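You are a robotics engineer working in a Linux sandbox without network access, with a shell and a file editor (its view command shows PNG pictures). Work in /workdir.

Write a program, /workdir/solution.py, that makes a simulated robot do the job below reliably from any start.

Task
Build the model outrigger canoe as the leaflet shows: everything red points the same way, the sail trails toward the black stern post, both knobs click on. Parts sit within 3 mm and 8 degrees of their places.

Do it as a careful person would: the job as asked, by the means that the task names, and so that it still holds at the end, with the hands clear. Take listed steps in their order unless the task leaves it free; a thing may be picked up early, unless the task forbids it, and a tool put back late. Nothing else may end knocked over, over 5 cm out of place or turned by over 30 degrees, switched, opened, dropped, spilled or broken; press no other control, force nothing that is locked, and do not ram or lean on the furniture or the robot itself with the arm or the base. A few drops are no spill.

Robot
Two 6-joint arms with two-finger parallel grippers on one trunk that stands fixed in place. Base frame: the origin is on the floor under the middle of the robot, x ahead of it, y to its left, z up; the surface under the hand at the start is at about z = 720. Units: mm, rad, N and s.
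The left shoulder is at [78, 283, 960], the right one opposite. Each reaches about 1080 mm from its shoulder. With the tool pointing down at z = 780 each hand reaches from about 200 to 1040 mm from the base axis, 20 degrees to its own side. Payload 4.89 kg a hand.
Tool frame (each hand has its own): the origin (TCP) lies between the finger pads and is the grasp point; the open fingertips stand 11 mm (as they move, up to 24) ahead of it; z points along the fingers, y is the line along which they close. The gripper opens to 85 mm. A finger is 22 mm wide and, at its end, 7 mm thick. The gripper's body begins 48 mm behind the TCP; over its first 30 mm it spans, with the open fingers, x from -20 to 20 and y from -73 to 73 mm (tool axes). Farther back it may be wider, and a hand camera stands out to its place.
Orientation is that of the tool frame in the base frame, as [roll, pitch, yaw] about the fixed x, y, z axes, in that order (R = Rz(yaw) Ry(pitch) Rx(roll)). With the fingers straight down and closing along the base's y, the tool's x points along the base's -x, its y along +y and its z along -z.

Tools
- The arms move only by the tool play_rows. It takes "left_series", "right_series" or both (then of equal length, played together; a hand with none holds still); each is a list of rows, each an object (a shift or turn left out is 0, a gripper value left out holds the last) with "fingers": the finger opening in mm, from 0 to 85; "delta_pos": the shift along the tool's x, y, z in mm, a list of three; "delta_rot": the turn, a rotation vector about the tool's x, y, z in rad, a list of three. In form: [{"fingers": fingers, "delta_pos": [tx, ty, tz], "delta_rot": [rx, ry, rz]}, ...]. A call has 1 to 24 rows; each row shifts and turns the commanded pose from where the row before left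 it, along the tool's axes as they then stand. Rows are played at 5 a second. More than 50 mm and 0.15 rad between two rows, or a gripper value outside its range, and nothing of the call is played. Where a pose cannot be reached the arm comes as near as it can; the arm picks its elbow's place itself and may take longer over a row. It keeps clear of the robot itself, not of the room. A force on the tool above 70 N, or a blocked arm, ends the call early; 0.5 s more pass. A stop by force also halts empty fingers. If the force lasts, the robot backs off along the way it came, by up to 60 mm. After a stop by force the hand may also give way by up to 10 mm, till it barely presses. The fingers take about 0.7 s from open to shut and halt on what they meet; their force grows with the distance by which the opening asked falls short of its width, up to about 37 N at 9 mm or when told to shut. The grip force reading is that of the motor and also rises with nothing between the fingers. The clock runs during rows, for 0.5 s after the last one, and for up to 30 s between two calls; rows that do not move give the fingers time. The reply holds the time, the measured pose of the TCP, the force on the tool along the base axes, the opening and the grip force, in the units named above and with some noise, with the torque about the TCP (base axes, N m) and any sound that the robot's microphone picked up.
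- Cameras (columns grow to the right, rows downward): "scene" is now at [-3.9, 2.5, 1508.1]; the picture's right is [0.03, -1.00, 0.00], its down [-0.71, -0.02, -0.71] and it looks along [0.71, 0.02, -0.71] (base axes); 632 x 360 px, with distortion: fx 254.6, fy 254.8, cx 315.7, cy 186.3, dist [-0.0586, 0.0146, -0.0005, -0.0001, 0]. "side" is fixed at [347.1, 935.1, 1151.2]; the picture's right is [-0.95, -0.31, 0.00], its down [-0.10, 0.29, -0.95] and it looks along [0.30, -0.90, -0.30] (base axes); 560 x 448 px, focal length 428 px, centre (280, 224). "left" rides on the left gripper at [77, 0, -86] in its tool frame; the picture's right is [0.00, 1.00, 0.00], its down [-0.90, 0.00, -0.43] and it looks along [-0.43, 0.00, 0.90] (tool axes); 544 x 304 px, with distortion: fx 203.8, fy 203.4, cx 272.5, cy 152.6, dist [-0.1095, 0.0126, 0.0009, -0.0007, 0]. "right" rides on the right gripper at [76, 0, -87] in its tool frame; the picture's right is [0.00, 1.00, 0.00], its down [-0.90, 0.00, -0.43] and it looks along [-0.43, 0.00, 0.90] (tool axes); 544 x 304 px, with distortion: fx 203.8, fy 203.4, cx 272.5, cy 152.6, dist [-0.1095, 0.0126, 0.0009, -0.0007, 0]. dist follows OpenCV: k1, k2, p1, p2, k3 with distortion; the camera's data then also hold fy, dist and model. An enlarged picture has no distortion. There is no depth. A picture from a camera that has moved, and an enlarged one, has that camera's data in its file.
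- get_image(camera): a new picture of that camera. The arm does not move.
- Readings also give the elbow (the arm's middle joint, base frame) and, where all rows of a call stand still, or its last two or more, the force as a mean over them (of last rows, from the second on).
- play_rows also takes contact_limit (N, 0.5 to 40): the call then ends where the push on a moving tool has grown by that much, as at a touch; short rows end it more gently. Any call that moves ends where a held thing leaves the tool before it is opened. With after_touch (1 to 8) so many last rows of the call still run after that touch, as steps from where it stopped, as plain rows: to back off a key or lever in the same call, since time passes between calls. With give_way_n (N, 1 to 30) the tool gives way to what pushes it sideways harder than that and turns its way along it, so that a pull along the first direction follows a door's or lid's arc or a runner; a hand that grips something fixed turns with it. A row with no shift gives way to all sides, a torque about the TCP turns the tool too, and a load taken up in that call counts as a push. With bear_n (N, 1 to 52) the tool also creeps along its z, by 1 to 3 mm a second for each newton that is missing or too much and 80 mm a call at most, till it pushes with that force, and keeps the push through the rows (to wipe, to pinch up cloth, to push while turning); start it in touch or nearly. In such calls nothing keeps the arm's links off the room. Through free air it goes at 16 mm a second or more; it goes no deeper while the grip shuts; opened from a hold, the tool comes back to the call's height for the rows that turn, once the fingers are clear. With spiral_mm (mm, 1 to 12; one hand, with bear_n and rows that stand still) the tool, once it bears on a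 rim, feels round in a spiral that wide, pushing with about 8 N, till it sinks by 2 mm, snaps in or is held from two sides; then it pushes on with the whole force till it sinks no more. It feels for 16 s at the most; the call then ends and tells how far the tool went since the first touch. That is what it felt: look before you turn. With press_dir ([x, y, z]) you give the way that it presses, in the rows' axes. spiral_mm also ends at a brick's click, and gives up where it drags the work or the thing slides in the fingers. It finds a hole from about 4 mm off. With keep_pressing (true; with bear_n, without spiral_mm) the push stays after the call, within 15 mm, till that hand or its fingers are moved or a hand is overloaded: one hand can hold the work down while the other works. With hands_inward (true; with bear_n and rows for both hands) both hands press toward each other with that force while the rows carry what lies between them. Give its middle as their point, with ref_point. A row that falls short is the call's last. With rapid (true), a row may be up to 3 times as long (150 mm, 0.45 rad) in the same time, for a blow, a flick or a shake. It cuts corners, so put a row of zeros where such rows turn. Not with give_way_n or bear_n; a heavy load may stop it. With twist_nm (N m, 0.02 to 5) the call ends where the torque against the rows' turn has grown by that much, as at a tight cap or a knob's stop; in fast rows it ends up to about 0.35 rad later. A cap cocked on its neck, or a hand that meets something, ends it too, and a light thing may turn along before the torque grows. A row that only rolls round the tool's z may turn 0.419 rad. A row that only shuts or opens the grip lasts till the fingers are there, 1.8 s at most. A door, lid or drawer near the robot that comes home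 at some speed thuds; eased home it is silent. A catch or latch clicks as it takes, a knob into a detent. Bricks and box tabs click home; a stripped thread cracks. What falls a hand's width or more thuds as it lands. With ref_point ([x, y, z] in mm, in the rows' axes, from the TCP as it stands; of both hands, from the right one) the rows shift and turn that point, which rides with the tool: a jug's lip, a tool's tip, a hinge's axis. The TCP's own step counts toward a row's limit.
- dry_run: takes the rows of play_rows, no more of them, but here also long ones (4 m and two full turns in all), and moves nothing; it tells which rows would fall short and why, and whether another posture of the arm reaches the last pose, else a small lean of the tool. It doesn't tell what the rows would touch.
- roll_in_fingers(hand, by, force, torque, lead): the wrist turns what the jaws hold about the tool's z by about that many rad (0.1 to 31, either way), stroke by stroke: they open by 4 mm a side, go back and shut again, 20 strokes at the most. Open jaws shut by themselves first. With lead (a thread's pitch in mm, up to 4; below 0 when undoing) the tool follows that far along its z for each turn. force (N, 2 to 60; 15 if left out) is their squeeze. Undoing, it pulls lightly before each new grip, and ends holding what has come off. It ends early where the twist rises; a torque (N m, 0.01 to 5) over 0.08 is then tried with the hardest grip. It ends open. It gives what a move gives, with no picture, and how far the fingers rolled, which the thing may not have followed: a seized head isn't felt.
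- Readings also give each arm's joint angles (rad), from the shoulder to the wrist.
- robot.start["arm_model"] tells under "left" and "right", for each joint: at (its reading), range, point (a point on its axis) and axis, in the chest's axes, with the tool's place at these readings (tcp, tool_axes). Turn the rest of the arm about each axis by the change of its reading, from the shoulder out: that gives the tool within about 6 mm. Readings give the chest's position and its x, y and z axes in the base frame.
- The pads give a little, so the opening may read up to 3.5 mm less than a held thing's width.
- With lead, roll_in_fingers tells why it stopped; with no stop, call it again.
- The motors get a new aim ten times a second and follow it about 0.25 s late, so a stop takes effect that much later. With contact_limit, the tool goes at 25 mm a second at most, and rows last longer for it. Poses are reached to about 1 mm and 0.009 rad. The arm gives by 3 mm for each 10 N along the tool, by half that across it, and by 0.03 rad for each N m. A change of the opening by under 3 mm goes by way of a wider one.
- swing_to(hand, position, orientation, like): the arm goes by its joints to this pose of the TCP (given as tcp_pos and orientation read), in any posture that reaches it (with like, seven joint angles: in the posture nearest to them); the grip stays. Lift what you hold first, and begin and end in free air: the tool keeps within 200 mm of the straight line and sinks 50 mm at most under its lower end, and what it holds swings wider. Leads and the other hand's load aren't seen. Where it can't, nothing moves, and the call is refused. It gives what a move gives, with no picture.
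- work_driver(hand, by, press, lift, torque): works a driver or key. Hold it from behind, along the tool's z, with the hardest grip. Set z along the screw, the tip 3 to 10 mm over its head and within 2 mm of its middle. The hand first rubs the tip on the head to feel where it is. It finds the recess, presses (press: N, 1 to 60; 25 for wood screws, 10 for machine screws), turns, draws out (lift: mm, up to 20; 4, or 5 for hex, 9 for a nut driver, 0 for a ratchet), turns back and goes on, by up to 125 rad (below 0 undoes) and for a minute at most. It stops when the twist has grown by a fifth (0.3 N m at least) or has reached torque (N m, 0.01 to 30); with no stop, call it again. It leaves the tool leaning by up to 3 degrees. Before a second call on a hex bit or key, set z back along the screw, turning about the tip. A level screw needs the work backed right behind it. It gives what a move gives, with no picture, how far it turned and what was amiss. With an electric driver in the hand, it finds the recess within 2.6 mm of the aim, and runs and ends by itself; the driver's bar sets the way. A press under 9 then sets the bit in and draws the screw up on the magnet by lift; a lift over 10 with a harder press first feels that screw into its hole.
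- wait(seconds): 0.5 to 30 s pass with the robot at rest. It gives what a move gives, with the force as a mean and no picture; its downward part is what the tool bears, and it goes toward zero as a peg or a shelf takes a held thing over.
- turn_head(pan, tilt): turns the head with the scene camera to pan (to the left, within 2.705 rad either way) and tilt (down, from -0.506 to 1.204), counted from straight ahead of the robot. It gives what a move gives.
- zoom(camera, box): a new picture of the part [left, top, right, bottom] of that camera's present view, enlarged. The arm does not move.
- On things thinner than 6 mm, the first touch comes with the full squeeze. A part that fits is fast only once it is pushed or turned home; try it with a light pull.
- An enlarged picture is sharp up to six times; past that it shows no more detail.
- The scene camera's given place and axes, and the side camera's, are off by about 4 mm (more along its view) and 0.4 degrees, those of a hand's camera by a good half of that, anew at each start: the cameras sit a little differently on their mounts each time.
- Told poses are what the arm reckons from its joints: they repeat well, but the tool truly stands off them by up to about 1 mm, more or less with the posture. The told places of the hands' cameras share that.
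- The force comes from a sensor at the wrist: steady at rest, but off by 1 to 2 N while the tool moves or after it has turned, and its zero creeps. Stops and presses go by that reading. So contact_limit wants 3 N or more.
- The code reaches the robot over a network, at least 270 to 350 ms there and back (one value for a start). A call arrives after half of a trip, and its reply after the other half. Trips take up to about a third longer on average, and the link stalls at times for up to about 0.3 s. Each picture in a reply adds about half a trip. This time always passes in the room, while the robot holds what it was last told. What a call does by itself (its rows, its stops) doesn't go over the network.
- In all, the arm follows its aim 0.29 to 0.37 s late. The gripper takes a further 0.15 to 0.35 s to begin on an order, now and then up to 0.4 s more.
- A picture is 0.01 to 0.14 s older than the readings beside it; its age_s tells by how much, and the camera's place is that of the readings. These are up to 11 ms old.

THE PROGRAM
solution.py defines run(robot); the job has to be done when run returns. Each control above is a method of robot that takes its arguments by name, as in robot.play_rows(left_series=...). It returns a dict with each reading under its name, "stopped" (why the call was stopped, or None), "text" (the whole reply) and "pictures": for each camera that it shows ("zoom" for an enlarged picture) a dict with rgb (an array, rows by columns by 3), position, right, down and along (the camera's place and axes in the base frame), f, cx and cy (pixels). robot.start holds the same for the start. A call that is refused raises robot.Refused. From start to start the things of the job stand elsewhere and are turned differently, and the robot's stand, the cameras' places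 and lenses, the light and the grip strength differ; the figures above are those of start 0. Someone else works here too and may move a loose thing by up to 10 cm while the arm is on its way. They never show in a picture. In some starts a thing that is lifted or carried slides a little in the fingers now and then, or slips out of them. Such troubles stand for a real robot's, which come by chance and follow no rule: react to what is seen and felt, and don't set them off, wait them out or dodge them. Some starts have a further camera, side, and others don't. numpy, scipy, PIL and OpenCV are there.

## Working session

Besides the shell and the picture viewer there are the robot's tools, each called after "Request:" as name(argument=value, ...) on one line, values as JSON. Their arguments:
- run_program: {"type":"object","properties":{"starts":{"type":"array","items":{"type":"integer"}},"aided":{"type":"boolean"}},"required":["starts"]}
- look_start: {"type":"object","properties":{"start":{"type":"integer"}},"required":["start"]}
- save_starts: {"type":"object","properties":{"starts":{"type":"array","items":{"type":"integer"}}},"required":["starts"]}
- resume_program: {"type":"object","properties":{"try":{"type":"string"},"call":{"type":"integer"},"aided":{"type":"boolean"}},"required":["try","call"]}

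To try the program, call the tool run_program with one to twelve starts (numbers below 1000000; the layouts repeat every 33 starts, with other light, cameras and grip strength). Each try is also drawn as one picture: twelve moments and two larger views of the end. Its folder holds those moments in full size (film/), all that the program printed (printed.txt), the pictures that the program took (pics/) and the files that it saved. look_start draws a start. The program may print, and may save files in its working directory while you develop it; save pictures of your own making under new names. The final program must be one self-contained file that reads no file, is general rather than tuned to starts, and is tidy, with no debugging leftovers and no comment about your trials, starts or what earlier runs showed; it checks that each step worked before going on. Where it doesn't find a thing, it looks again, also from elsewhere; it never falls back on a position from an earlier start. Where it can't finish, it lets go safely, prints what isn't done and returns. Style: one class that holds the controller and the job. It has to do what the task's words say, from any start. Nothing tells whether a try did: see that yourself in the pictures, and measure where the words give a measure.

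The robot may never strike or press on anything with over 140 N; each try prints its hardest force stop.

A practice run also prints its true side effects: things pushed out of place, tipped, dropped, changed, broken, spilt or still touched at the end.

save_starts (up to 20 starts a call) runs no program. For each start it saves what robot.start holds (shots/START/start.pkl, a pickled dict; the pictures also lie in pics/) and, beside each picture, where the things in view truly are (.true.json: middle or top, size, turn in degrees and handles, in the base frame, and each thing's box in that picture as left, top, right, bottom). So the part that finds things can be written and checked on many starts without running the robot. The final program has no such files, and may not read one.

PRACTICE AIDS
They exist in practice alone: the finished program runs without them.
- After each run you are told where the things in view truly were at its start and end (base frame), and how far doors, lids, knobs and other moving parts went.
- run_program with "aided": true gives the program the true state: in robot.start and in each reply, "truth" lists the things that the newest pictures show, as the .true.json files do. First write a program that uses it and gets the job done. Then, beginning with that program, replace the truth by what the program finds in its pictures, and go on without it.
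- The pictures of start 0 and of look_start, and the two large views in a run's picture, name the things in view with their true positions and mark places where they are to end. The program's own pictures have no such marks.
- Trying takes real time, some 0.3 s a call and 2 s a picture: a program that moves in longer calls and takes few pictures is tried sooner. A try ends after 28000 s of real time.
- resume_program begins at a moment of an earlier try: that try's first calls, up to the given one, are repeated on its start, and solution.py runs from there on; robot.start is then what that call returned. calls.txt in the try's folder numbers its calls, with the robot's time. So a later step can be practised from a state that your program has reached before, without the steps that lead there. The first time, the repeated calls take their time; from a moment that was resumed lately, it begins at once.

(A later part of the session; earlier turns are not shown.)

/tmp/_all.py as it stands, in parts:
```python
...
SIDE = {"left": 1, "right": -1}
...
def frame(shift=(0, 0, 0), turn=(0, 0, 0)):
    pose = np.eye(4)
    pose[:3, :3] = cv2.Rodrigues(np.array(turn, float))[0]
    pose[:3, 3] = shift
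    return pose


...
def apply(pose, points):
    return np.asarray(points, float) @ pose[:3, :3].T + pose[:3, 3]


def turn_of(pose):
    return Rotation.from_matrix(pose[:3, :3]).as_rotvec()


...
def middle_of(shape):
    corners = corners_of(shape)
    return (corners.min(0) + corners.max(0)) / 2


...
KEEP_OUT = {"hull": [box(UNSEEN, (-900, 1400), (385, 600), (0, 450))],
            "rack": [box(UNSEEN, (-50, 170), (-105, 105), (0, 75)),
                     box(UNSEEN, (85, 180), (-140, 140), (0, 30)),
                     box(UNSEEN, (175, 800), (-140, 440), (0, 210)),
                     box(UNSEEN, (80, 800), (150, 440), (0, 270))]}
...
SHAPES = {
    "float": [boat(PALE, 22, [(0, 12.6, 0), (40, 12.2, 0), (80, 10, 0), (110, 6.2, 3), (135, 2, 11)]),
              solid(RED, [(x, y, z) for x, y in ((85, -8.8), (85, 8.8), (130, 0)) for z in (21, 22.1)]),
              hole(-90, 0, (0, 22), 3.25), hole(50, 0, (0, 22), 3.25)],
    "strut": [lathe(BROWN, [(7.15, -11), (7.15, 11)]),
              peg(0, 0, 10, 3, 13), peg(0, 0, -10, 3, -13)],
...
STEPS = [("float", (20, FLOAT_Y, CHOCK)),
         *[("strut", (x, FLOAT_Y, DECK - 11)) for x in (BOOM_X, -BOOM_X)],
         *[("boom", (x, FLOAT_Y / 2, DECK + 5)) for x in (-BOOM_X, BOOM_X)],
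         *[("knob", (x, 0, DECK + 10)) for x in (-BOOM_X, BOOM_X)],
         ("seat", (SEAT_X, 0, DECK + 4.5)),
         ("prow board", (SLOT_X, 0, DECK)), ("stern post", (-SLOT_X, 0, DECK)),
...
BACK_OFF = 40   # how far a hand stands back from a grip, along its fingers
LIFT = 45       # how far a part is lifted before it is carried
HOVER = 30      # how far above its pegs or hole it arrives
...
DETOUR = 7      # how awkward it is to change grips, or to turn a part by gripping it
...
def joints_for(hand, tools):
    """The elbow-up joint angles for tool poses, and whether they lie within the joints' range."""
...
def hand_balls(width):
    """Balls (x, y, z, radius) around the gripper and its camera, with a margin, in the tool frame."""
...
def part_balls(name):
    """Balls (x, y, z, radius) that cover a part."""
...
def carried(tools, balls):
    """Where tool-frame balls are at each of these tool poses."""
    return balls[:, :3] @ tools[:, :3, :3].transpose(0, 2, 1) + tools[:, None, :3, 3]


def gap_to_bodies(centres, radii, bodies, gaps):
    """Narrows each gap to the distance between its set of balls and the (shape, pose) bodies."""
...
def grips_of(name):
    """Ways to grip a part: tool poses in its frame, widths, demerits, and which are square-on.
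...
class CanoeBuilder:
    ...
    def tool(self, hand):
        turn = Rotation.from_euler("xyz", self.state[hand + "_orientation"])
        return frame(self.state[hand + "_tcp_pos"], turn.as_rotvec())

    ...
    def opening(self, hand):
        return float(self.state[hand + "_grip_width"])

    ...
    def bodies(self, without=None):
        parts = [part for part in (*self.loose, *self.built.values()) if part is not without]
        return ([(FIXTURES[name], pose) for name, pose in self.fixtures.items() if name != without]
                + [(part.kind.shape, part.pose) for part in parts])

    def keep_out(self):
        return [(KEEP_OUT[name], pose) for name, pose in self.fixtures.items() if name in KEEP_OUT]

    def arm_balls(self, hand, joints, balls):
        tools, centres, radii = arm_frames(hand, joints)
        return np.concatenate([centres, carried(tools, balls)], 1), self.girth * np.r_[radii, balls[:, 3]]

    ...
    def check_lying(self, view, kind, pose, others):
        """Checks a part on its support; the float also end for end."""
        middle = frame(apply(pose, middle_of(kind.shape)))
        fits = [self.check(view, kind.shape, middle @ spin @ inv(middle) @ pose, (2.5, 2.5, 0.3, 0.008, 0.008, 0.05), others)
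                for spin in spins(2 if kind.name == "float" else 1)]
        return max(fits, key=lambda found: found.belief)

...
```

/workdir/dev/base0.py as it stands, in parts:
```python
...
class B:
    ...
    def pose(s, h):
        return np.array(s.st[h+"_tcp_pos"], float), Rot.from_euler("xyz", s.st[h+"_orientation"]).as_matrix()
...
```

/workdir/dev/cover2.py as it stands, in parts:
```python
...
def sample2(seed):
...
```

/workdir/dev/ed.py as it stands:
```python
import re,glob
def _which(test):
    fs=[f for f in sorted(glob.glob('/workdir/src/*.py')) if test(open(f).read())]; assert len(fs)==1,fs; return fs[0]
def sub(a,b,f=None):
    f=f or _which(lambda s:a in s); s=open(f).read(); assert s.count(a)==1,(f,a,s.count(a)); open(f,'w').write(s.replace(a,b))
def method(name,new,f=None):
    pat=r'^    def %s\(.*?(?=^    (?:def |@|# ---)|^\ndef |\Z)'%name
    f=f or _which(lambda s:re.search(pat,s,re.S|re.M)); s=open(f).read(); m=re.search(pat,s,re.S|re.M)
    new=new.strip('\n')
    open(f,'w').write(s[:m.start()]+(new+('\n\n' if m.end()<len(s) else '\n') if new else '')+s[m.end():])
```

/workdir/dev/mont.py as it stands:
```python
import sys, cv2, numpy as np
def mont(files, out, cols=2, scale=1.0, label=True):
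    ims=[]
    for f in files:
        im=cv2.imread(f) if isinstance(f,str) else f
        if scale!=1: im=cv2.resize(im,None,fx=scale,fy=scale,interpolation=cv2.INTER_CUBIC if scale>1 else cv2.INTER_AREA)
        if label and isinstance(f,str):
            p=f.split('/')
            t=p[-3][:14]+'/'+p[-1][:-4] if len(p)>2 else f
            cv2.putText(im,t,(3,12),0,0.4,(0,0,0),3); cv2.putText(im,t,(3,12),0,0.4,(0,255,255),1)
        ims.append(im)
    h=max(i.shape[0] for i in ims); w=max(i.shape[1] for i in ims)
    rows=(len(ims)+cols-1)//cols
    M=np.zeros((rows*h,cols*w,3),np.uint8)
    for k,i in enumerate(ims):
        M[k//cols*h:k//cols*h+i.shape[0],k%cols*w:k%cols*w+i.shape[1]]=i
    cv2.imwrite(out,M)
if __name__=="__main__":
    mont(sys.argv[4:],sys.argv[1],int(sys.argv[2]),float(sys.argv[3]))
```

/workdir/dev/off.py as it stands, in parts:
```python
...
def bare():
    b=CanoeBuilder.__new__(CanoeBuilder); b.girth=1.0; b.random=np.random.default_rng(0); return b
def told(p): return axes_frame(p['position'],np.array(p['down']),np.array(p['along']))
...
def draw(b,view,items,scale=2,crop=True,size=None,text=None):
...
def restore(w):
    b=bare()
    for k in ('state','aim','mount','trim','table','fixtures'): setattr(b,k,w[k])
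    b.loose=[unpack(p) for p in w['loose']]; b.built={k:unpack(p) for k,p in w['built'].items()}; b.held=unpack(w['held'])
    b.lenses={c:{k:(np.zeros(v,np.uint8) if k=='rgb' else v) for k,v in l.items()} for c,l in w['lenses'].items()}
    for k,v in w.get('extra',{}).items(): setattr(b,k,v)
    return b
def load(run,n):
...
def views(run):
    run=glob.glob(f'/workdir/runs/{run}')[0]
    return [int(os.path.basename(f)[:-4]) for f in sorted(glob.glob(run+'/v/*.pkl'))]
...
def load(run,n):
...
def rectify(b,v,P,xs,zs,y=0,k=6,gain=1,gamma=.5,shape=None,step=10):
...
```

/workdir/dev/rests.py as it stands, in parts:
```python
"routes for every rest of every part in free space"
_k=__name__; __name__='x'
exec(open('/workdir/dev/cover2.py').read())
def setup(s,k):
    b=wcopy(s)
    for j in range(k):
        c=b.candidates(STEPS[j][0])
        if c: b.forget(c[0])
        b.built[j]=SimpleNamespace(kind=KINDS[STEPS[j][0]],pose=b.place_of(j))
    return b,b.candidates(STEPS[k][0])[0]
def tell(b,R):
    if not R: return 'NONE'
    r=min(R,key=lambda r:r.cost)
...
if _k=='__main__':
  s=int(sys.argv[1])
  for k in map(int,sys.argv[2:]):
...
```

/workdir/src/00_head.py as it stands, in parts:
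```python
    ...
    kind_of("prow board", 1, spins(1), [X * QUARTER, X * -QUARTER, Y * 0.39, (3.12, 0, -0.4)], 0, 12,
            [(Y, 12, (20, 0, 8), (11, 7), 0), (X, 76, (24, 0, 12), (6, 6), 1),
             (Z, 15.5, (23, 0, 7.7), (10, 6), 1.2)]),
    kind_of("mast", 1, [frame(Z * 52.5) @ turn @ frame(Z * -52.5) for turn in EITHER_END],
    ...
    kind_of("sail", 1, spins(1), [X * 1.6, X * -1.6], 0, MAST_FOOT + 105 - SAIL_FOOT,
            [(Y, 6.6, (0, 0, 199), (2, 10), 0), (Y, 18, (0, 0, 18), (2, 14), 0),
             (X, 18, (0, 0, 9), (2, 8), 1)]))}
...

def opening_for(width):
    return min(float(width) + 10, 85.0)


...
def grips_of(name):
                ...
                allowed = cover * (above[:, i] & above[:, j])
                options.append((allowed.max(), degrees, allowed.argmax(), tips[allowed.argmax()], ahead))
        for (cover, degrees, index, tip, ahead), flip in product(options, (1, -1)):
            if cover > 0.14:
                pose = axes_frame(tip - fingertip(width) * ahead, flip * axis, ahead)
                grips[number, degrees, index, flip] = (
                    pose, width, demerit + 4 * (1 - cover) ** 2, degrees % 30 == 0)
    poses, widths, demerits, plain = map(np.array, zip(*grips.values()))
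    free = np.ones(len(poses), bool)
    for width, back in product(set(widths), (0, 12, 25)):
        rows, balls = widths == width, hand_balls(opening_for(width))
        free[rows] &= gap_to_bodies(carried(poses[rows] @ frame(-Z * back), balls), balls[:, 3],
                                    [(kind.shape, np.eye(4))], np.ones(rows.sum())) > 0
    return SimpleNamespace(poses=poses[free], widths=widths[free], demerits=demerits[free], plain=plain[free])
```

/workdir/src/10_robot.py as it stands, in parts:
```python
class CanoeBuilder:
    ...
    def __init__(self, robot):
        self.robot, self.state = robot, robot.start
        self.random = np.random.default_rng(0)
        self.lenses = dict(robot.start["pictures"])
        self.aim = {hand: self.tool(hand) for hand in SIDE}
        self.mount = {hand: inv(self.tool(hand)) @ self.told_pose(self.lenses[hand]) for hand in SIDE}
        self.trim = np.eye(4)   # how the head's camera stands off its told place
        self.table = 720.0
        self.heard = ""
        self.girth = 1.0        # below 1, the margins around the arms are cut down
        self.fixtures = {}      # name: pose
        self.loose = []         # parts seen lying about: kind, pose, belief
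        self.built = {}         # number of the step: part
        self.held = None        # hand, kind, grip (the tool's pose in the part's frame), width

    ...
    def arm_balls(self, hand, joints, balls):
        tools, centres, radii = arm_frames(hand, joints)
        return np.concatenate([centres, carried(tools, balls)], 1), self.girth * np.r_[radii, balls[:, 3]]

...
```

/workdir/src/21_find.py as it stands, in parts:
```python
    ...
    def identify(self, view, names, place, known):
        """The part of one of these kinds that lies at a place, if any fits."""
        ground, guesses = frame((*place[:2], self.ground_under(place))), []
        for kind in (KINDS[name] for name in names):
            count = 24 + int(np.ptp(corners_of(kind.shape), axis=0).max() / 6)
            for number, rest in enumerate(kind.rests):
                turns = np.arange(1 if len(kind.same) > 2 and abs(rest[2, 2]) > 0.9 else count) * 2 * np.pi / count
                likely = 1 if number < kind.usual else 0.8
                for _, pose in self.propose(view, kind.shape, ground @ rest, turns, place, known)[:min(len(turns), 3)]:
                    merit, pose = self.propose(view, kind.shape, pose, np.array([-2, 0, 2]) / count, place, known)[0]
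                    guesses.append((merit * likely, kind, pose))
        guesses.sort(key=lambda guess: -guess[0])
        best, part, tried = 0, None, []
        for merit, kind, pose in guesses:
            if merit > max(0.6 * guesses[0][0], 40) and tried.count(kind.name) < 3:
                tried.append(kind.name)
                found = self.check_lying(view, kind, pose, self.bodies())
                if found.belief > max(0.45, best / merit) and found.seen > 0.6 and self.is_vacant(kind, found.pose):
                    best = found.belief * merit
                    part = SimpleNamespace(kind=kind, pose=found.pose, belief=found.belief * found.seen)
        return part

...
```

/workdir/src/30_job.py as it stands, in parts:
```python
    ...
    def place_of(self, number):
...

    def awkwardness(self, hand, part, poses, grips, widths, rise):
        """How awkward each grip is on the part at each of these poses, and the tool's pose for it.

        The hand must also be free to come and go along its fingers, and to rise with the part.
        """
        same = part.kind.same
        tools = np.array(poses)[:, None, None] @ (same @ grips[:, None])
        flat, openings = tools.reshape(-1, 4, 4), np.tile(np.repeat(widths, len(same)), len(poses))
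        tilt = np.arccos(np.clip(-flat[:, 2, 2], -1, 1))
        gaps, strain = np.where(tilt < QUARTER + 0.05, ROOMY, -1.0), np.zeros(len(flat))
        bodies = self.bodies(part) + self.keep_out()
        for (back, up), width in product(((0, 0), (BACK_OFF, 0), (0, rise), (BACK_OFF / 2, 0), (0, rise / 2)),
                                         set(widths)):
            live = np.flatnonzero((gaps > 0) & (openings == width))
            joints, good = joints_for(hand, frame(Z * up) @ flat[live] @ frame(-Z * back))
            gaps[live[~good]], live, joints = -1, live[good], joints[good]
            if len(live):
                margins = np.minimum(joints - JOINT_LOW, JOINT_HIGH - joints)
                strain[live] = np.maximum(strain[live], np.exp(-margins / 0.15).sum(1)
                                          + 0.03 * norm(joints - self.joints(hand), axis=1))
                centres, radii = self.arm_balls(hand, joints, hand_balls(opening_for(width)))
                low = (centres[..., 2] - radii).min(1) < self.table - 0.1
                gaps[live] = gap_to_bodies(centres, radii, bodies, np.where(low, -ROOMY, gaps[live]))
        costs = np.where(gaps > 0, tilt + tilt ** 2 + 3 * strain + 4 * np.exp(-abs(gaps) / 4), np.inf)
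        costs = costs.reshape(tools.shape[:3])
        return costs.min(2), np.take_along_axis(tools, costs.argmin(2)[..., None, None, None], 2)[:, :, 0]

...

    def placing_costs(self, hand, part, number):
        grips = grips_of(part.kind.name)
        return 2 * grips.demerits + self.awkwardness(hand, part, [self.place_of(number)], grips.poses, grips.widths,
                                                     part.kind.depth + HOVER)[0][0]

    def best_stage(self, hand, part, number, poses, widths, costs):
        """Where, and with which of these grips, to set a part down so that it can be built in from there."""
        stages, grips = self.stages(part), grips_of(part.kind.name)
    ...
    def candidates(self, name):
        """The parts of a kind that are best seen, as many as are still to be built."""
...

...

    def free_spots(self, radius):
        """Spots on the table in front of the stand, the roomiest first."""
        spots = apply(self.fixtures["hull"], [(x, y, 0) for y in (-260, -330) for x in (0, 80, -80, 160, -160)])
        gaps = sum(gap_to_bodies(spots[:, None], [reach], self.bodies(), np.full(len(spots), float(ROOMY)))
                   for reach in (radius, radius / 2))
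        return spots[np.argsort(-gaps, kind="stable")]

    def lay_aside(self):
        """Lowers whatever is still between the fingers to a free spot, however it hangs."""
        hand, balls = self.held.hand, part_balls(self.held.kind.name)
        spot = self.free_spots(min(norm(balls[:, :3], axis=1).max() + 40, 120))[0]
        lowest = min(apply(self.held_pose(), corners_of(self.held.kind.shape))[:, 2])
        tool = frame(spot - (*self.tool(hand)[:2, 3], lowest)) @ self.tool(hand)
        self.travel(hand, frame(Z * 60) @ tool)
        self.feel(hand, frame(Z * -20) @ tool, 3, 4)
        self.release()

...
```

```bash
cd /workdir && cp -r src /tmp/src_013 && cat > /tmp/e.py <<'E'
exec(open('/workdir/dev/ed.py').read())
sub("        self.girth = 1.0        # below 1, the margins around the arms are cut down\n","")
sub("self.girth * np.r_[radii, balls[:, 3]]","np.r_[radii, balls[:, 3]]")
sub('''def opening_for(width):''','''def headings(kind, pose, count):
    """Turns about the vertical in which to try a part; one will do for an upright round one."""
    return np.arange(1 if len(kind.same) > 2 and abs(pose[2, 2]) > 0.9 else count) * 2 * np.pi / count


def clears(name, grips, widths):
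    """Whether the open hand can move in to each of these grips without touching the part."""
    free = np.ones(len(grips), bool)
    for width, back in product(set(widths), (0, 12, 25)):
        rows, balls = widths == width, hand_balls(opening_for(width))
        free[rows] &= gap_to_bodies(carried(grips[rows] @ frame(-Z * back), balls), balls[:, 3],
                                    [(SHAPES[name], np.eye(4))], np.ones(rows.sum())) > 0
    return free


def opening_for(width):''')
sub('''    free = np.ones(len(poses), bool)
    for width, back in product(set(widths), (0, 12, 25)):
        rows, balls = widths == width, hand_balls(opening_for(width))
        free[rows] &= gap_to_bodies(carried(poses[rows] @ frame(-Z * back), balls), balls[:, 3],
                                    [(kind.shape, np.eye(4))], np.ones(rows.sum())) > 0
''','''    free = clears(name, poses, widths)
''')
sub("turns = np.arange(1 if len(kind.same) > 2 and abs(rest[2, 2]) > 0.9 else count) * 2 * np.pi / count","turns = headings(kind, rest, count)")
sub('''    def awkwardness(self, hand, part, poses, grips, widths, rise):
        """How awkward each grip is on the part at each of these poses, and the tool's pose for it.

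        The hand must also be free to come and go along its fingers, and to rise with the part.
        """
        same = part.kind.same
        tools = np.array(poses)[:, None, None] @ (same @ grips[:, None])
''','''    def awkwardness(self, hand, part, poses, grips, widths, rise, turn=0):
        """How awkward each grip is on the part at each of these poses, and the tool's pose for it.

        The hand must also be free to come and go along its fingers, and to rise with the part.
        A turn swings it about the vertical through its fingertips.
        """
        same = part.kind.same
        tools = np.array(poses)[:, None, None] @ (same @ grips[:, None] @ frame(Z * 20))
        tools[..., :3] = frame(turn=Z * turn) @ tools[..., :3]
        tools[..., 3] -= 20 * tools[..., 2]
''')
method('stages','''
    def free_spots(self, without=None):
        """Spots on the table in front of the stand, the roomiest first."""
        spots = apply(self.fixtures["hull"], list(product((0, -80, 80, -160, 160), (-270, -330), [0])))
        room = sum(gap_to_bodies(spots[:, None], [reach], self.bodies(without), np.full(len(spots), 99.0))
                   for reach in (30, 55, 80))
        return spots[np.argsort(-room, kind="stable")]

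    def stages(self, part):
        """Poses in which a part could be set down on a free spot."""
        kind, balls = part.kind, part_balls(part.kind.name)
        poses = np.array([frame(spot, Z * turn) @ rest for spot in self.free_spots(part)[:3:2]
                          for rest in kind.rests for turn in headings(kind, rest, 8)])
        gaps = gap_to_bodies(carried(poses, balls), balls[:, 3] + 20, self.bodies(part), np.ones(len(poses)))
        return poses[gaps >= min(gaps.max(), 0)]
''')
s=open('/workdir/src/30_job.py').read()
i=s.index('    def free_spots(self, radius)'); j=s.index('    def lay_aside'); open('/workdir/src/30_job.py','w').write(s[:i]+s[j:])
method('placing_costs','''
    def placing_costs(self, hand, part, number):
        grips = grips_of(part.kind.name)
        costs = self.awkwardness(hand, part, [self.place_of(number)], grips.poses, grips.widths,
                                 part.kind.depth + HOVER)[0][0]
        return costs + 1.5 * grips.demerits + grips.demerits ** 2
''')
method('routes','''
    def takes(self, hand, part, skews):
        """For each grip on a lying part: how awkward it is, the tool's pose and the fingers' opening.

        With a skew (turn, lean) the open fingers stand askew to the part and straighten it as they shut.
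        """
        grips, balls, options = grips_of(part.kind.name), part_balls(part.kind.name), []
        for turn, lean in skews:
            widths = grips.widths / np.cos(turn) + 22 * np.tan(abs(turn)) + 8 * abs(lean)
            poses = grips.poses @ [frame(Z * (20 - abs(lean) * (width / 2 + 12)), X * lean) @ frame(Z * -20)
                                   for width in grips.widths]
            (costs,), (tools,) = self.awkwardness(hand, part, [part.pose], poses, widths, LIFT, turn)
            if turn or lean:
                swung = gap_to_bodies(carried(tools @ inv(poses), balls), balls[:, 3] - 6, self.bodies(part),
                                      np.ones(len(tools)))
                good = (swung > 0) & (grips.widths < (26 if lean else 65))
                good &= clears(part.kind.name, inv(part.pose) @ tools, widths)
                costs += np.where(good, DETOUR + 10 * abs(turn) + 20 * abs(lean), np.inf)
            options.append((costs, tools, widths))
        best = np.argmin([costs for costs, _, _ in options], axis=0)
        return [np.array(column)[best, np.arange(len(best))] for column in zip(*options)]

    def routes(self, part, number):
        """Ways to pick a part up for a step, each with what is to be done with it next.

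        Only if no plain way is good is it handed over, set down, or gripped askew.
        """
        grips, routes = grips_of(part.kind.name), []
        turns = np.array([0, 0.2, -0.2, 0.4, -0.4, 0.6, -0.6])[:len(headings(part.kind, part.pose, 7))]
        for skews in ([(0, 0)], list(product(turns, (0, 0.13, -0.13, 0.25, -0.25)))[1:]):
            takes = {hand: self.takes(hand, part, skews) for hand in SIDE}
            for change, planner in ((None, None), (self.hand_over, self.best_meeting),
                                    (self.set_down, self.best_stage)):
                for hand, (costs, tools, widths) in takes.items():
                    best = np.argsort(costs + grips.demerits)[:30]
                    if not np.isfinite(costs[best[0]]):
                        continue
                    if change:
                        plan = planner(hand, part, number, grips.poses[best], grips.widths[best],
                                       (costs + grips.demerits)[best])
                        index, cost = best[plan.index], plan.cost + DETOUR
                    else:
                        total = costs + self.placing_costs(hand, part, number)
                        index, cost = total.argmin(), total.min()
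                    if np.isfinite(cost):
                        routes.append(SimpleNamespace(
                            cost=cost, part=part, hand=hand, change=change, tool=tools[index],
                            grip=grips.poses[index], width=grips.widths[index], opening=opening_for(widths[index])))
                if any(route.cost < DETOUR + (15 if change else 4) for route in routes):
                    return routes
        return routes
''')
sub("""[(Y, 6.6, (0, 0, 199), (2, 10), 0), (Y, 18, (0, 0, 18), (2, 14), 0),""","""[(Y, 6.6, (0, 0, 199), (2, 10), 4.5), (Y, 18, (0, 0, 18), (2, 14), 0),""")
sub("""(X, 76, (24, 0, 12), (6, 6), 1),
             (Z, 15.5, (23, 0, 7.7), (10, 6), 1.2)]""","""(X, 76, (24, 0, 12), (6, 6), 3),
             (Z, 16, (27, 0, 8), (10, 6), 1.2)]""")
E
python3 /tmp/e.py && sed -i 's/b.girth=1.0; //' dev/off.py && cat > dev/cover3.py <<'E'
"hard cases: is there a take?"
_q=__name__; __name__='x'
exec(open('/workdir/dev/rests.py').read())
HARD=[44,74,101,142,176,201,218,220,243,249,268,280,328,333,336,373,386,410,465,494,499,511,551,584,615,703,728,758,771,821,884,885]
def real():
    for run,n in (('013_start19',2),('013_start12',8),('013_start4',8)):
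        b=restore(pickle.load(open(f'/workdir/runs/{run}/v/step{n}.w','rb'))); yield run,n,b,b.candidates(STEPS[n][0])[0]
def skewof(r):
    if r is None: return ''
    ts=[turn_of(r.tool@inv(r.part.pose@s@r.grip)) for s in r.part.kind.same]; t=min(ts,key=norm); return 'turn %.2f lean %.2f'%(t[2],norm(t[:2]))
if _q=='__main__':
    cases=[*real(),*[(s,*sample2(s)[1:]) for s in HARD]][int(sys.argv[1])::2]
    for s,k,b,p in cases:
        t0=time.time(); R=b.routes(p,k); m=apply(p.pose,middle_of(p.kind.shape))
        print(s,p.kind.name[:5],apply(inv(b.fixtures['hull']),m)[:2].round(),tell(b,R),skewof(min(R,key=lambda r:r.cost,default=None)),'%.0fs'%(time.time()-t0),flush=True)
E
(python3 dev/cover3.py 0 > /tmp/c1.txt 2>&1 &  python3 dev/cover3.py 1 > /tmp/c2.txt 2>&1; wait); cat /tmp/c1.txt /tmp/c2.txt
```

```text
013_start19 strut [-312.  162.] l~ 20/32/15 turn 0.13 lean 0.22 1s
013_start4 prow  [-166.   91.] NONE  2s
74 prow  [-349.  181.] l>~ 38/21/16 turn 0.04 lean 0.12 2s
142 float [412. 234.] r~ 14/17/25 turn 0.04 lean 0.25 3s
201 prow  [-444.  157.] l>~ 39/17/16 turn 0.04 lean 0.25 2s
220 prow  [-383.  226.] l>~ 37/12/16 turn -0.02 lean 0.13 2s
249 prow  [-200.   43.] l>~ 44/17/16 turn -0.16 lean 0.25 2s
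280 prow  [-262.  216.] NONE  2s
333 prow  [-331.  203.] l>~ 42/24/16 turn 0.28 lean 0.24 2s
373 prow  [-261.  163.] l>~ 43/32/16 turn -0.12 lean 0.22 2s
410 boom [387. 201.] r~ 11/7/14 turn -0.00 lean 0.13 2s
494 prow  [-276.  231.] l*~ 97/61/16 turn -0.82 lean 0.13 2s
511 prow  [-274.  193.] l>~ 44/50/16 turn -0.40 lean 0.00 2s
584 prow  [-263.  133.] l>~ 39/12/16 turn -0.02 lean 0.13 2s
703 boom [367. 152.] r~ 16/17/14 turn 0.04 lean 0.25 2s
758 prow  [-310.  130.] l>~ 42/12/16 turn -0.18 lean 0.13 2s
821 prow  [-296.  113.] l>~ 38/30/16 turn -0.07 lean 0.11 2s
885 prow  [-243.   31.] l>~ 37/19/16 turn 0.20 lean 0.00 2s
013_start12 prow  [-243.  -10.] NONE  3s
44 strut [-354.  202.] l~ 19/14/15 turn 0.00 lean 0.25 2s
101 prow  [-321.  158.] l>~ 40/24/16 turn 0.09 lean 0.23 3s
176 prow  [-319.   72.] l>~ 37/20/16 turn 0.20 lean 0.00 2s
218 prow  [-385.  262.] l>~ 46/32/16 turn 0.52 lean 0.22 2s
243 boom [387. 182.] r~ 14/14/14 turn -0.00 lean 0.25 2s
268 prow  [-264.  237.] l>~ 48/42/16 turn 0.36 lean 0.19 2s
328 prow  [-312.  148.] l>~ 46/50/16 turn 0.30 lean 0.08 2s
336 prow  [-331.  267.] l>~ 49/42/16 turn -0.76 lean 0.20 2s
386 strut [-237.  152.] l~ 15/12/15 turn 0.02 lean 0.13 1s
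465 prow  [-388.  113.] l>~ 40/24/16 turn -0.09 lean 0.23 2s
499 prow  [-319.  264.] l>~ 39/30/16 turn 0.07 lean 0.11 2s
551 prow  [-370.  155.] l>~ 38/12/16 turn 0.02 lean 0.13 2s
615 prow  [-307.  164.] l>~ 38/30/16 turn -0.20 lean 0.00 2s
728 prow  [-311.  210.] l>~ 46/42/16 turn 0.36 lean 0.19 3s
771 boom [427. 287.] r~ 15/14/14 turn -0.00 lean 0.25 2s
884 boom [340. 272.] r~ 13/12/14 turn -0.02 lean 0.13 2s
```

```bash
cd /workdir && cat > /tmp/a.py <<'E'
exec(open('/workdir/dev/off.py').read())
ims=[]
for run in ('013_start5','013_start9','013_start2'):
  for n in views(run):
    d=pickle.load(open(f'/workdir/runs/{run}/v/{n:03d}.pkl','rb'))
    if d['stack'][-1]=='approach' and len(d['world']['built'])==8:
        b,v,d=load(run,n); p=b.candidates('prow board')[0]; f=b.check_lying(v,p.kind,p.pose,b.bodies(p))
        print([t for t in d['truth'] if 'prow' in t['name']])
        ims.append(rectify(b,v,f.pose,(-22,70),(-20,42),y=6*np.sign(f.pose[2,1]),k=5,shape=p.kind.shape))
    if d['stack'][-1]=='view_joint' and d['stack'][-2]=='insert' and len(d['world']['built'])==9:
        b,v,d=load(run,n); p=b.built[8]; ims.append(draw(b,v,[(p.kind.shape[:1],p.pose)],size=(460,310)))
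mont(ims,'/tmp/m.png',2)
E
python3 /tmp/a.py; grep -h "PICK prow" -A4 runs/013_start*/log.txt | grep "PICK\|grasped" | cut -c1-90
```

```text
[{'name': 'prow board', 'centre': [908.0, 196.0, 726.0], 'size': [76.0, 13.0, 45.0], 'yaw': 1.0, 'tilt': 89, 'foot_top_z': [719.0, 733.0]}]
[{'name': 'prow board', 'centre': [493.0, 419.0, 726.0], 'size': [76.0, 13.0, 45.0], 'yaw': 39.0, 'tilt': 89, 'foot_top_z': [719.0, 733.0]}]
[{'name': 'prow board', 'centre': [524.0, 360.0, 726.0], 'size': [76.0, 13.0, 45.0], 'yaw': -118.0, 'tilt': 89, 'foot_top_z': [719.0, 733.0]}]
[171 t=382 c=40] PICK prow board left cost 14.2 hand_over w 15.5 tilt 0 at [523.6 360.2 72
[174 t=389 c=40]   grasped left w 16.8 miss [0.1,-0.5,-0.1] [-0.2,-0.1,-0.2]° F [-0.3, -0.
[183 t=412 c=41]   grasped right w 76.1 miss [0.2,0.1,-0.4] [-0.2,0.1,-0.1]° F [0.7, -0.1,
[166 t=371 c=51] PICK prow board left cost 14.4 hand_over w 15.5 tilt 0 at [777.7 403.5 72
[169 t=378 c=51]   grasped left w 16.8 miss [-0.2,0.1,-0.1] [0.1,-0.3,0.1]° F [-0.5, 0.6, 
[179 t=406 c=52]   grasped right w 75.9 miss [0.4,0.5,0.0] [-0.2,0.1,-0.2]° F [0.8, -2.3, 
[221 t=506 c=67] PICK prow board left cost 14.5 hand_over w 15.5 tilt 10 at [670.2 389.1 7
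[224 t=512 c=67]   grasped left w 16.7 miss [-0.2,1.2,-0.4] [0.1,-0.1,0.1]° F [0.2, -0.1, 
[233 t=534 c=67]   grasped right w 76.2 miss [0.1,0.1,-0.4] [-0.1,-0.1,-0.1]° F [1.2, -2.9
[167 t=375 c=39] PICK prow board left cost 18.9 hand_over w 76.0 tilt 0 at [908.1 195.3 72
[170 t=382 c=39]   grasped left w 75.9 miss [1.1,-0.7,-0.6] [0.0,0.0,-0.1]° F [0.1, -0.8, 
[179 t=404 c=40]   grasped right w 12.1 miss [0.1,0.4,-0.2] [0.2,0.0,-0.3]° F [-0.2, 0.4, 
[176 t=380 c=46] PICK prow board left cost 27.6 hand_over w 15.5 tilt 30 at [994.2 284.5 7
[179 t=387 c=46]   grasped left w 16.0 miss [0.8,0.3,0.8] [0.2,-0.2,-0.2]° F [-0.5, -0.1, 
[188 t=410 c=48] PICK prow board left cost 35.4 hand_over w 15.5 tilt 50 at [1106.7  322.9
[191 t=417 c=48]   grasped left w 16.4 miss [0.0,0.3,0.8] [0.1,-0.1,0.2]° F [0.3, 0.1, 1.5
[200 t=438 c=52] PICK prow board left cost 19.1 hand_over w 15.5 tilt 40 at [1047.6  309.6
[203 t=445 c=52]   grasped left w 16.0 miss [-1.1,1.5,0.3] [0.2,-0.1,0.1]° F [-0.2, 0.4, 0
[213 t=470 c=53]   grasped right w 75.6 miss [-0.6,1.0,-0.8] [0.0,-0.2,-0.1]° F [-0.9, -0.
[166 t=379 c=54] PICK prow board left cost 14.4 hand_over w 15.5 tilt 0 at [492.9 418.3 72
[169 t=386 c=54]   grasped left w 16.7 miss [0.2,0.1,-0.9] [0.1,-0.2,0.1]° F [0.4, -0.0, 0
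[178 t=407 c=54]   grasped right w 75.9 miss [-0.7,0.0,-0.5] [0.1,-0.1,-0.2]° F [0.2, 0.5,
```

View /tmp/m.png

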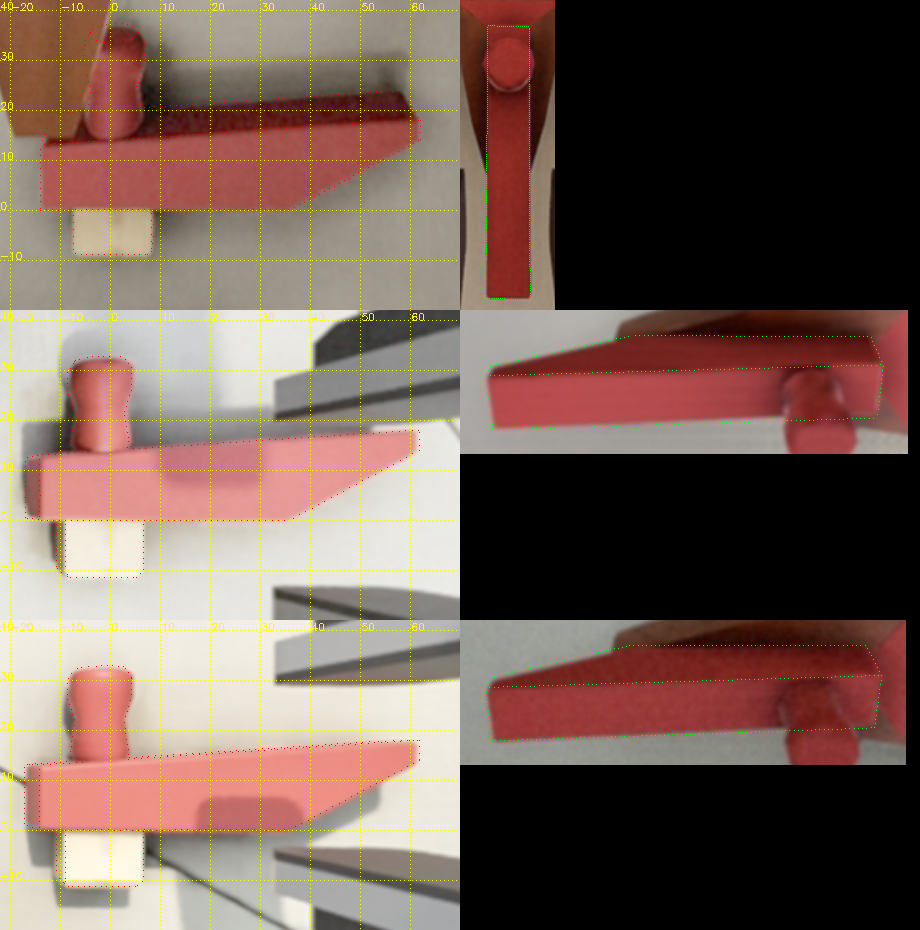

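```bash
cd /workdir && cat > /tmp/e.py <<'E'
exec(open('/workdir/dev/ed.py').read())
sub("""[(Y, 12, (20, 0, 8), (11, 7), 0), (X, 76, (24, 0, 12), (6, 6), 3),
             (Z, 16, (27, 0, 8), (10, 6), 1.2)]""","""[(Y, 12, (20, 0, 8), (11, 7), 0.3), (Y, 12.5, (-3, 0, 7), (10, 6), 0),
             (Z, 17, (28, 0, 8), (10, 6), 1.2), (X, 76, (24, 0, 12), (6, 6), 3), (X, 12.5, (0, 0, 29), (2, 3), 5)]""")
E
python3 /tmp/e.py; (python3 dev/cover3.py 0 > /tmp/c1.txt 2>&1 &  python3 dev/cover3.py 1 > /tmp/c2.txt 2>&1; wait); cat /tmp/c1.txt /tmp/c2.txt | grep "prow\|rror"; python3 dev/rests.py 5 8 5
```

```text
013_start4 prow  [-166.   91.] NONE  3s
74 prow  [-349.  181.] l>~ 30/21/17 turn 0.04 lean 0.12 3s
201 prow  [-444.  157.] l>~ 32/24/17 turn 0.09 lean 0.23 3s
220 prow  [-383.  226.] l>~ 33/12/17 turn -0.02 lean 0.13 3s
249 prow  [-200.   43.] l*~ 92/17/12 turn 0.55 lean 0.25 4s
280 prow  [-262.  216.] NONE  2s
333 prow  [-331.  203.] l* 21/59/12 turn 0.00 lean 0.00 1s
373 prow  [-261.  163.] l*~ 85/12/12 turn 0.02 lean 0.13 4s
494 prow  [-276.  231.] l>~ 39/32/17 turn -0.07 lean 0.22 3s
511 prow  [-274.  193.] l* 77/9/12 turn 0.00 lean 0.00 4s
584 prow  [-263.  133.] l>~ 32/12/17 turn -0.02 lean 0.13 3s
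758 prow  [-310.  130.] l*~ 29/49/12 turn -0.20 lean 0.00 5s
821 prow  [-296.  113.] l>~ 30/30/17 turn -0.07 lean 0.11 5s
885 prow  [-243.   31.] l>~ 34/12/17 turn 0.02 lean 0.13 7s
013_start12 prow  [-243.  -10.] r*~ 84/12/12 turn -0.02 lean 0.13 5s
101 prow  [-321.  158.] l*~ 34/49/12 turn -0.60 lean 0.00 3s
176 prow  [-319.   72.] l>~ 29/20/17 turn 0.20 lean 0.00 3s
218 prow  [-385.  262.] l>~ 38/32/17 turn 0.52 lean 0.22 3s
268 prow  [-264.  237.] l*~ 91/42/17 turn 0.36 lean 0.19 4s
328 prow  [-312.  148.] l*~ 87/50/17 turn 0.30 lean 0.08 3s
336 prow  [-331.  267.] l* 78/40/12 turn 0.00 lean 0.00 4s
465 prow  [-388.  113.] l>~ 32/24/17 turn -0.09 lean 0.23 3s
499 prow  [-319.  264.] l*~ 83/30/17 turn 0.07 lean 0.11 3s
551 prow  [-370.  155.] l>~ 31/12/17 turn 0.02 lean 0.13 3s
615 prow  [-307.  164.] l>~ 30/30/17 turn -0.20 lean 0.00 4s
728 prow  [-311.  210.] l*~ 34/59/12 turn -0.60 lean 0.00 4s
prow board 0 ['l> 18/0/76', 'l> 17/0/76', 'l> 17/0/76', 'l> 17/0/76'] 1.1s
prow board 1 ['l> 17/0/76', 'l> 17/0/76', 'l> 18/0/76', 'l> 17/0/76'] 1.1s
prow board 2 ['r 4/22/12', 'r 4/22/12', 'r 4/22/12', 'r 4/22/12'] 0.2s
prow board 3 ['r> 33/5/12', 'r> 33/5/12', 'r> 33/5/12', 'r> 33/5/12'] 8.8s
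knob 0 ['l 2/9/19', 'l 2/10/19', 'l 2/10/19', 'l 2/9/19'] 0.6s
knob 1 ['r 6/59/19', 'r 6/40/19', 'r 6/39/19', 'l 6/39/19'] 0.4s
knob 2 ['l* 17/30/19', 'l* 17/30/19', 'l* 17/30/19', 'l* 17/29/19'] 3.7s
```

```bash
cd /workdir && cat > dev/why.py <<'E'
def why(b,part,skews=((0,0),),top=6):
    "the least bad takes"
    g=grips_of(part.kind.name); out=[]
    names=list(b.fixtures)+[p.kind.name for p in (*b.loose,*b.built.values()) if p is not part]+['keep '+n for n in b.fixtures if n in KEEP_OUT]
    for turn,lean in skews:
      W=g.widths/np.cos(turn)+22*np.tan(abs(turn))+8*abs(lean)
      G=g.poses@[frame(Z*(20-abs(lean)*(w/2+12)),X*lean) for w in g.widths]
      for S in part.kind.same:
        tools=part.pose@S@G; tools[...,:3]=frame(turn=Z*turn)@tools[...,:3]; tools[...,3]-=20*tools[...,2]
        for hand in SIDE:
          for T,w,w0 in zip(tools,W,g.widths):
            if T[2,2]>0.05 or (lean and w0>26) or (turn and w0>65): continue
            hb=hand_balls(opening_for(w))
            if (carried(T[None],hb)[0,:,2]-hb[:,3]).min()<b.table-.1: continue
            P=np.array([frame(Z*u)@T@frame(-Z*k) for k,u in ((0,0),(BACK_OFF,0),(0,LIFT))])
            j,good=joints_for(hand,P)
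            if not good.all(): continue
            c,r=b.arm_balls(hand,j,hb); hit=[]
            for n,B,m in [*zip(names,b.bodies(part)+b.keep_out(),[3]*99),('self',(part.kind.shape,part.pose),2)]:
                gg=gap_to_bodies(c[:m].reshape(-1,1,3),[0],[B],np.full(m*len(r),14.)) if 0 else None
                if gap_to_bodies(c[:m],r,[B],np.ones(m)).min()<=0:
                    each=[gap_to_bodies(c[:m,[i]],r[[i]],[B],np.ones(m)).min() for i in range(len(r))] if len(hit)<2 else [-50]
                    hit.append((round(min(each),1),n,int(np.argmin(each))-32))
            out.append((min(hit)[0] if hit else 0,hand,w0,turn,lean,round(np.degrees(np.arccos(-T[2,2]))),[(a,n,'arm' if i<0 else hb[i].round().tolist()) for a,n,i in hit]))
    for o in sorted(out,key=lambda o:-o[0])[:top]: print(str(o).replace('np.float64',''))
E
cat > /tmp/a.py <<'E'
__name__='x'
exec(open('/workdir/dev/cover3.py').read())
for s,k,b,p in list(real())[1:]:
    print(s); why(b,p,list(product((0,.2,-.2,.4,-.4,.6,-.6),(0,.25,-.25))) if '4' in s else list(product((0,.2,-.2),(0,.13,-.13))),9)
E
timeout 550 python3 /tmp/a.py
```

```text
013_start12
(0, 'left', (12.5), 0, 0.13, 8, [])
(0, 'left', (12.5), 0, 0.13, 12, [])
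(0, 'left', (12.5), 0, 0.13, 12, [])
(0, 'right', (12.5), 0, 0.13, 8, [])
(0, 'right', (12.5), 0, 0.13, 12, [])
(0, 'right', (12.5), 0, 0.13, 12, [])
(0, 'left', (12.5), -0.2, 0.13, 12, [])
(0, 'left', (12.5), -0.2, 0.13, 12, [])
(0, 'right', (12.5), -0.2, 0.13, 12, [])
013_start4
((-2.9), 'right', (12.5), 0, 0.25, 33, [((-2.9), 'hull', [-45.0, 0.0, -100.0, 28.0])])
((-2.9), 'right', (12.5), -0.2, 0.25, 33, [((-2.9), 'hull', [-45.0, 0.0, -100.0, 28.0])])
((-2.9), 'right', (12.5), -0.4, 0.25, 33, [((-2.9), 'hull', [-45.0, 0.0, -100.0, 28.0]), ((-0.1), 'self', [-8.0, 21.0, 13.0, 5.0])])
((-3.6), 'left', (17.0), -0.2, 0.25, 61, [((-3.6), 'sail', 'arm')])
((-3.8), 'left', (17.0), 0.4, -0.25, 61, [((-3.8), 'sail', 'arm')])
((-4.2), 'right', (12.5), 0.6, -0.25, 33, [((-2.9), 'hull', [-45.0, 0.0, -100.0, 28.0]), ((-4.2), 'self', [-8.0, -24.0, 19.0, 5.0])])
((-5.0), 'right', (17.0), -0.6, -0.25, 33, [((-5.0), 'hull', [0.0, -18.0, -68.0, 25.0]), ((-3.7), 'knob', [-45.0, 0.0, -100.0, 28.0])])
((-5.4), 'right', (17.0), -0.4, 0, 40, [((-5.4), 'hull', [-45.0, 0.0, -100.0, 28.0]), ((-0.6), 'boom', [-45.0, 0.0, -100.0, 28.0])])
((-5.6), 'right', (17.0), 0, 0.25, 33, [((-5.6), 'hull', [0.0, 58.0, -71.0, 17.0])])
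```

```bash
cd /workdir && cat > /tmp/a.py <<'E'
__name__='x'
exec(open('/workdir/dev/cover3.py').read())
b,p=setup(5,8); g=grips_of('prow board')
put=b.placing_costs('right',p,8)
for w in sorted(set(g.widths)):
  for ax in range(3):
    r=(g.widths==w)&(abs(g.poses[:,ax,1])>.9)
    if r.any(): print(w,'xyz'[ax],r.sum(),g.demerits[r].min().round(1),np.sort(put[r])[:4], (r[np.argsort(put+np.where(g.plain,0,1))[:40]]).sum())
Zs=np.flatnonzero(g.widths==17); Ys=np.flatnonzero((g.widths==12.5)&(abs(g.poses[:,1,1])>.9)&np.isfinite(put))
p.pose=b.fixtures['hull']@frame((-150,-270,0))@p.kind.rests[0]
tk=b.takes('left',p,[(0,0)])[0]; out=[]
for i in Zs[np.isfinite(tk[Zs])]:
    for j in Ys:
        own,other=hand_balls(opening_for(17)),hand_balls(opening_for(12.5))
        D=cdist(apply(g.poses[i],own[:,:3]),apply(g.poses[j],other[:,:3]))-own[:,3:]-other[:,3]; a,c=np.unravel_index(D.argmin(),D.shape)
        out.append((D.min(),tk[i],put[j],g.poses[i,:3,2],g.poses[j,:3,2],own[a],other[c]))
for o in sorted([o for o in out if o[0]>3],key=lambda o:o[1]+o[2]+12*np.exp(-o[0]/8))[:6]: print(*[np.round(x,1) for x in o])
E
timeout 550 python3 /tmp/a.py
```

```text
12.0 y 102 0.4 [4.19 4.19 4.51 4.53] 26
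12.5 x 74 5.0 [32.83 32.93 33.19 33.54] 0
12.5 y 92 0.0 [3.31 3.31 3.82 3.83] 14
17.0 z 66 1.2 [inf inf inf inf] 0
76.0 x 158 3.0 [14.31 15.1  15.6  16.09] 0
11.6 0.5 4.0 [-0.2 -1.  -0. ] [ 0.2 -0.  -1. ] [  7.6 -16.9  14.    4.6] [  7.6 -14.6   7.2   4.6]
11.6 0.5 4.0 [-0.2 -1.  -0. ] [ 0.2 -0.  -1. ] [  7.6 -16.9  14.    4.6] [-7.6 14.6  7.2  4.6]
11.6 0.5 4.0 [-0.2 -1.  -0. ] [ 0.2 -0.  -1. ] [-7.6 16.9 14.   4.6] [  7.6 -14.6   7.2   4.6]
11.6 0.5 4.0 [-0.2 -1.  -0. ] [ 0.2 -0.  -1. ] [-7.6 16.9 14.   4.6] [-7.6 14.6  7.2  4.6]
11.4 0.7 4.0 [-0.3 -0.9 -0. ] [ 0.2 -0.  -1. ] [  7.6 -16.9  20.4   4.6] [  7.6 -14.6   7.2   4.6]
11.4 0.7 4.0 [-0.3 -0.9 -0. ] [ 0.2 -0.  -1. ] [  7.6 -16.9  20.4   4.6] [-7.6 14.6  7.2  4.6]
```

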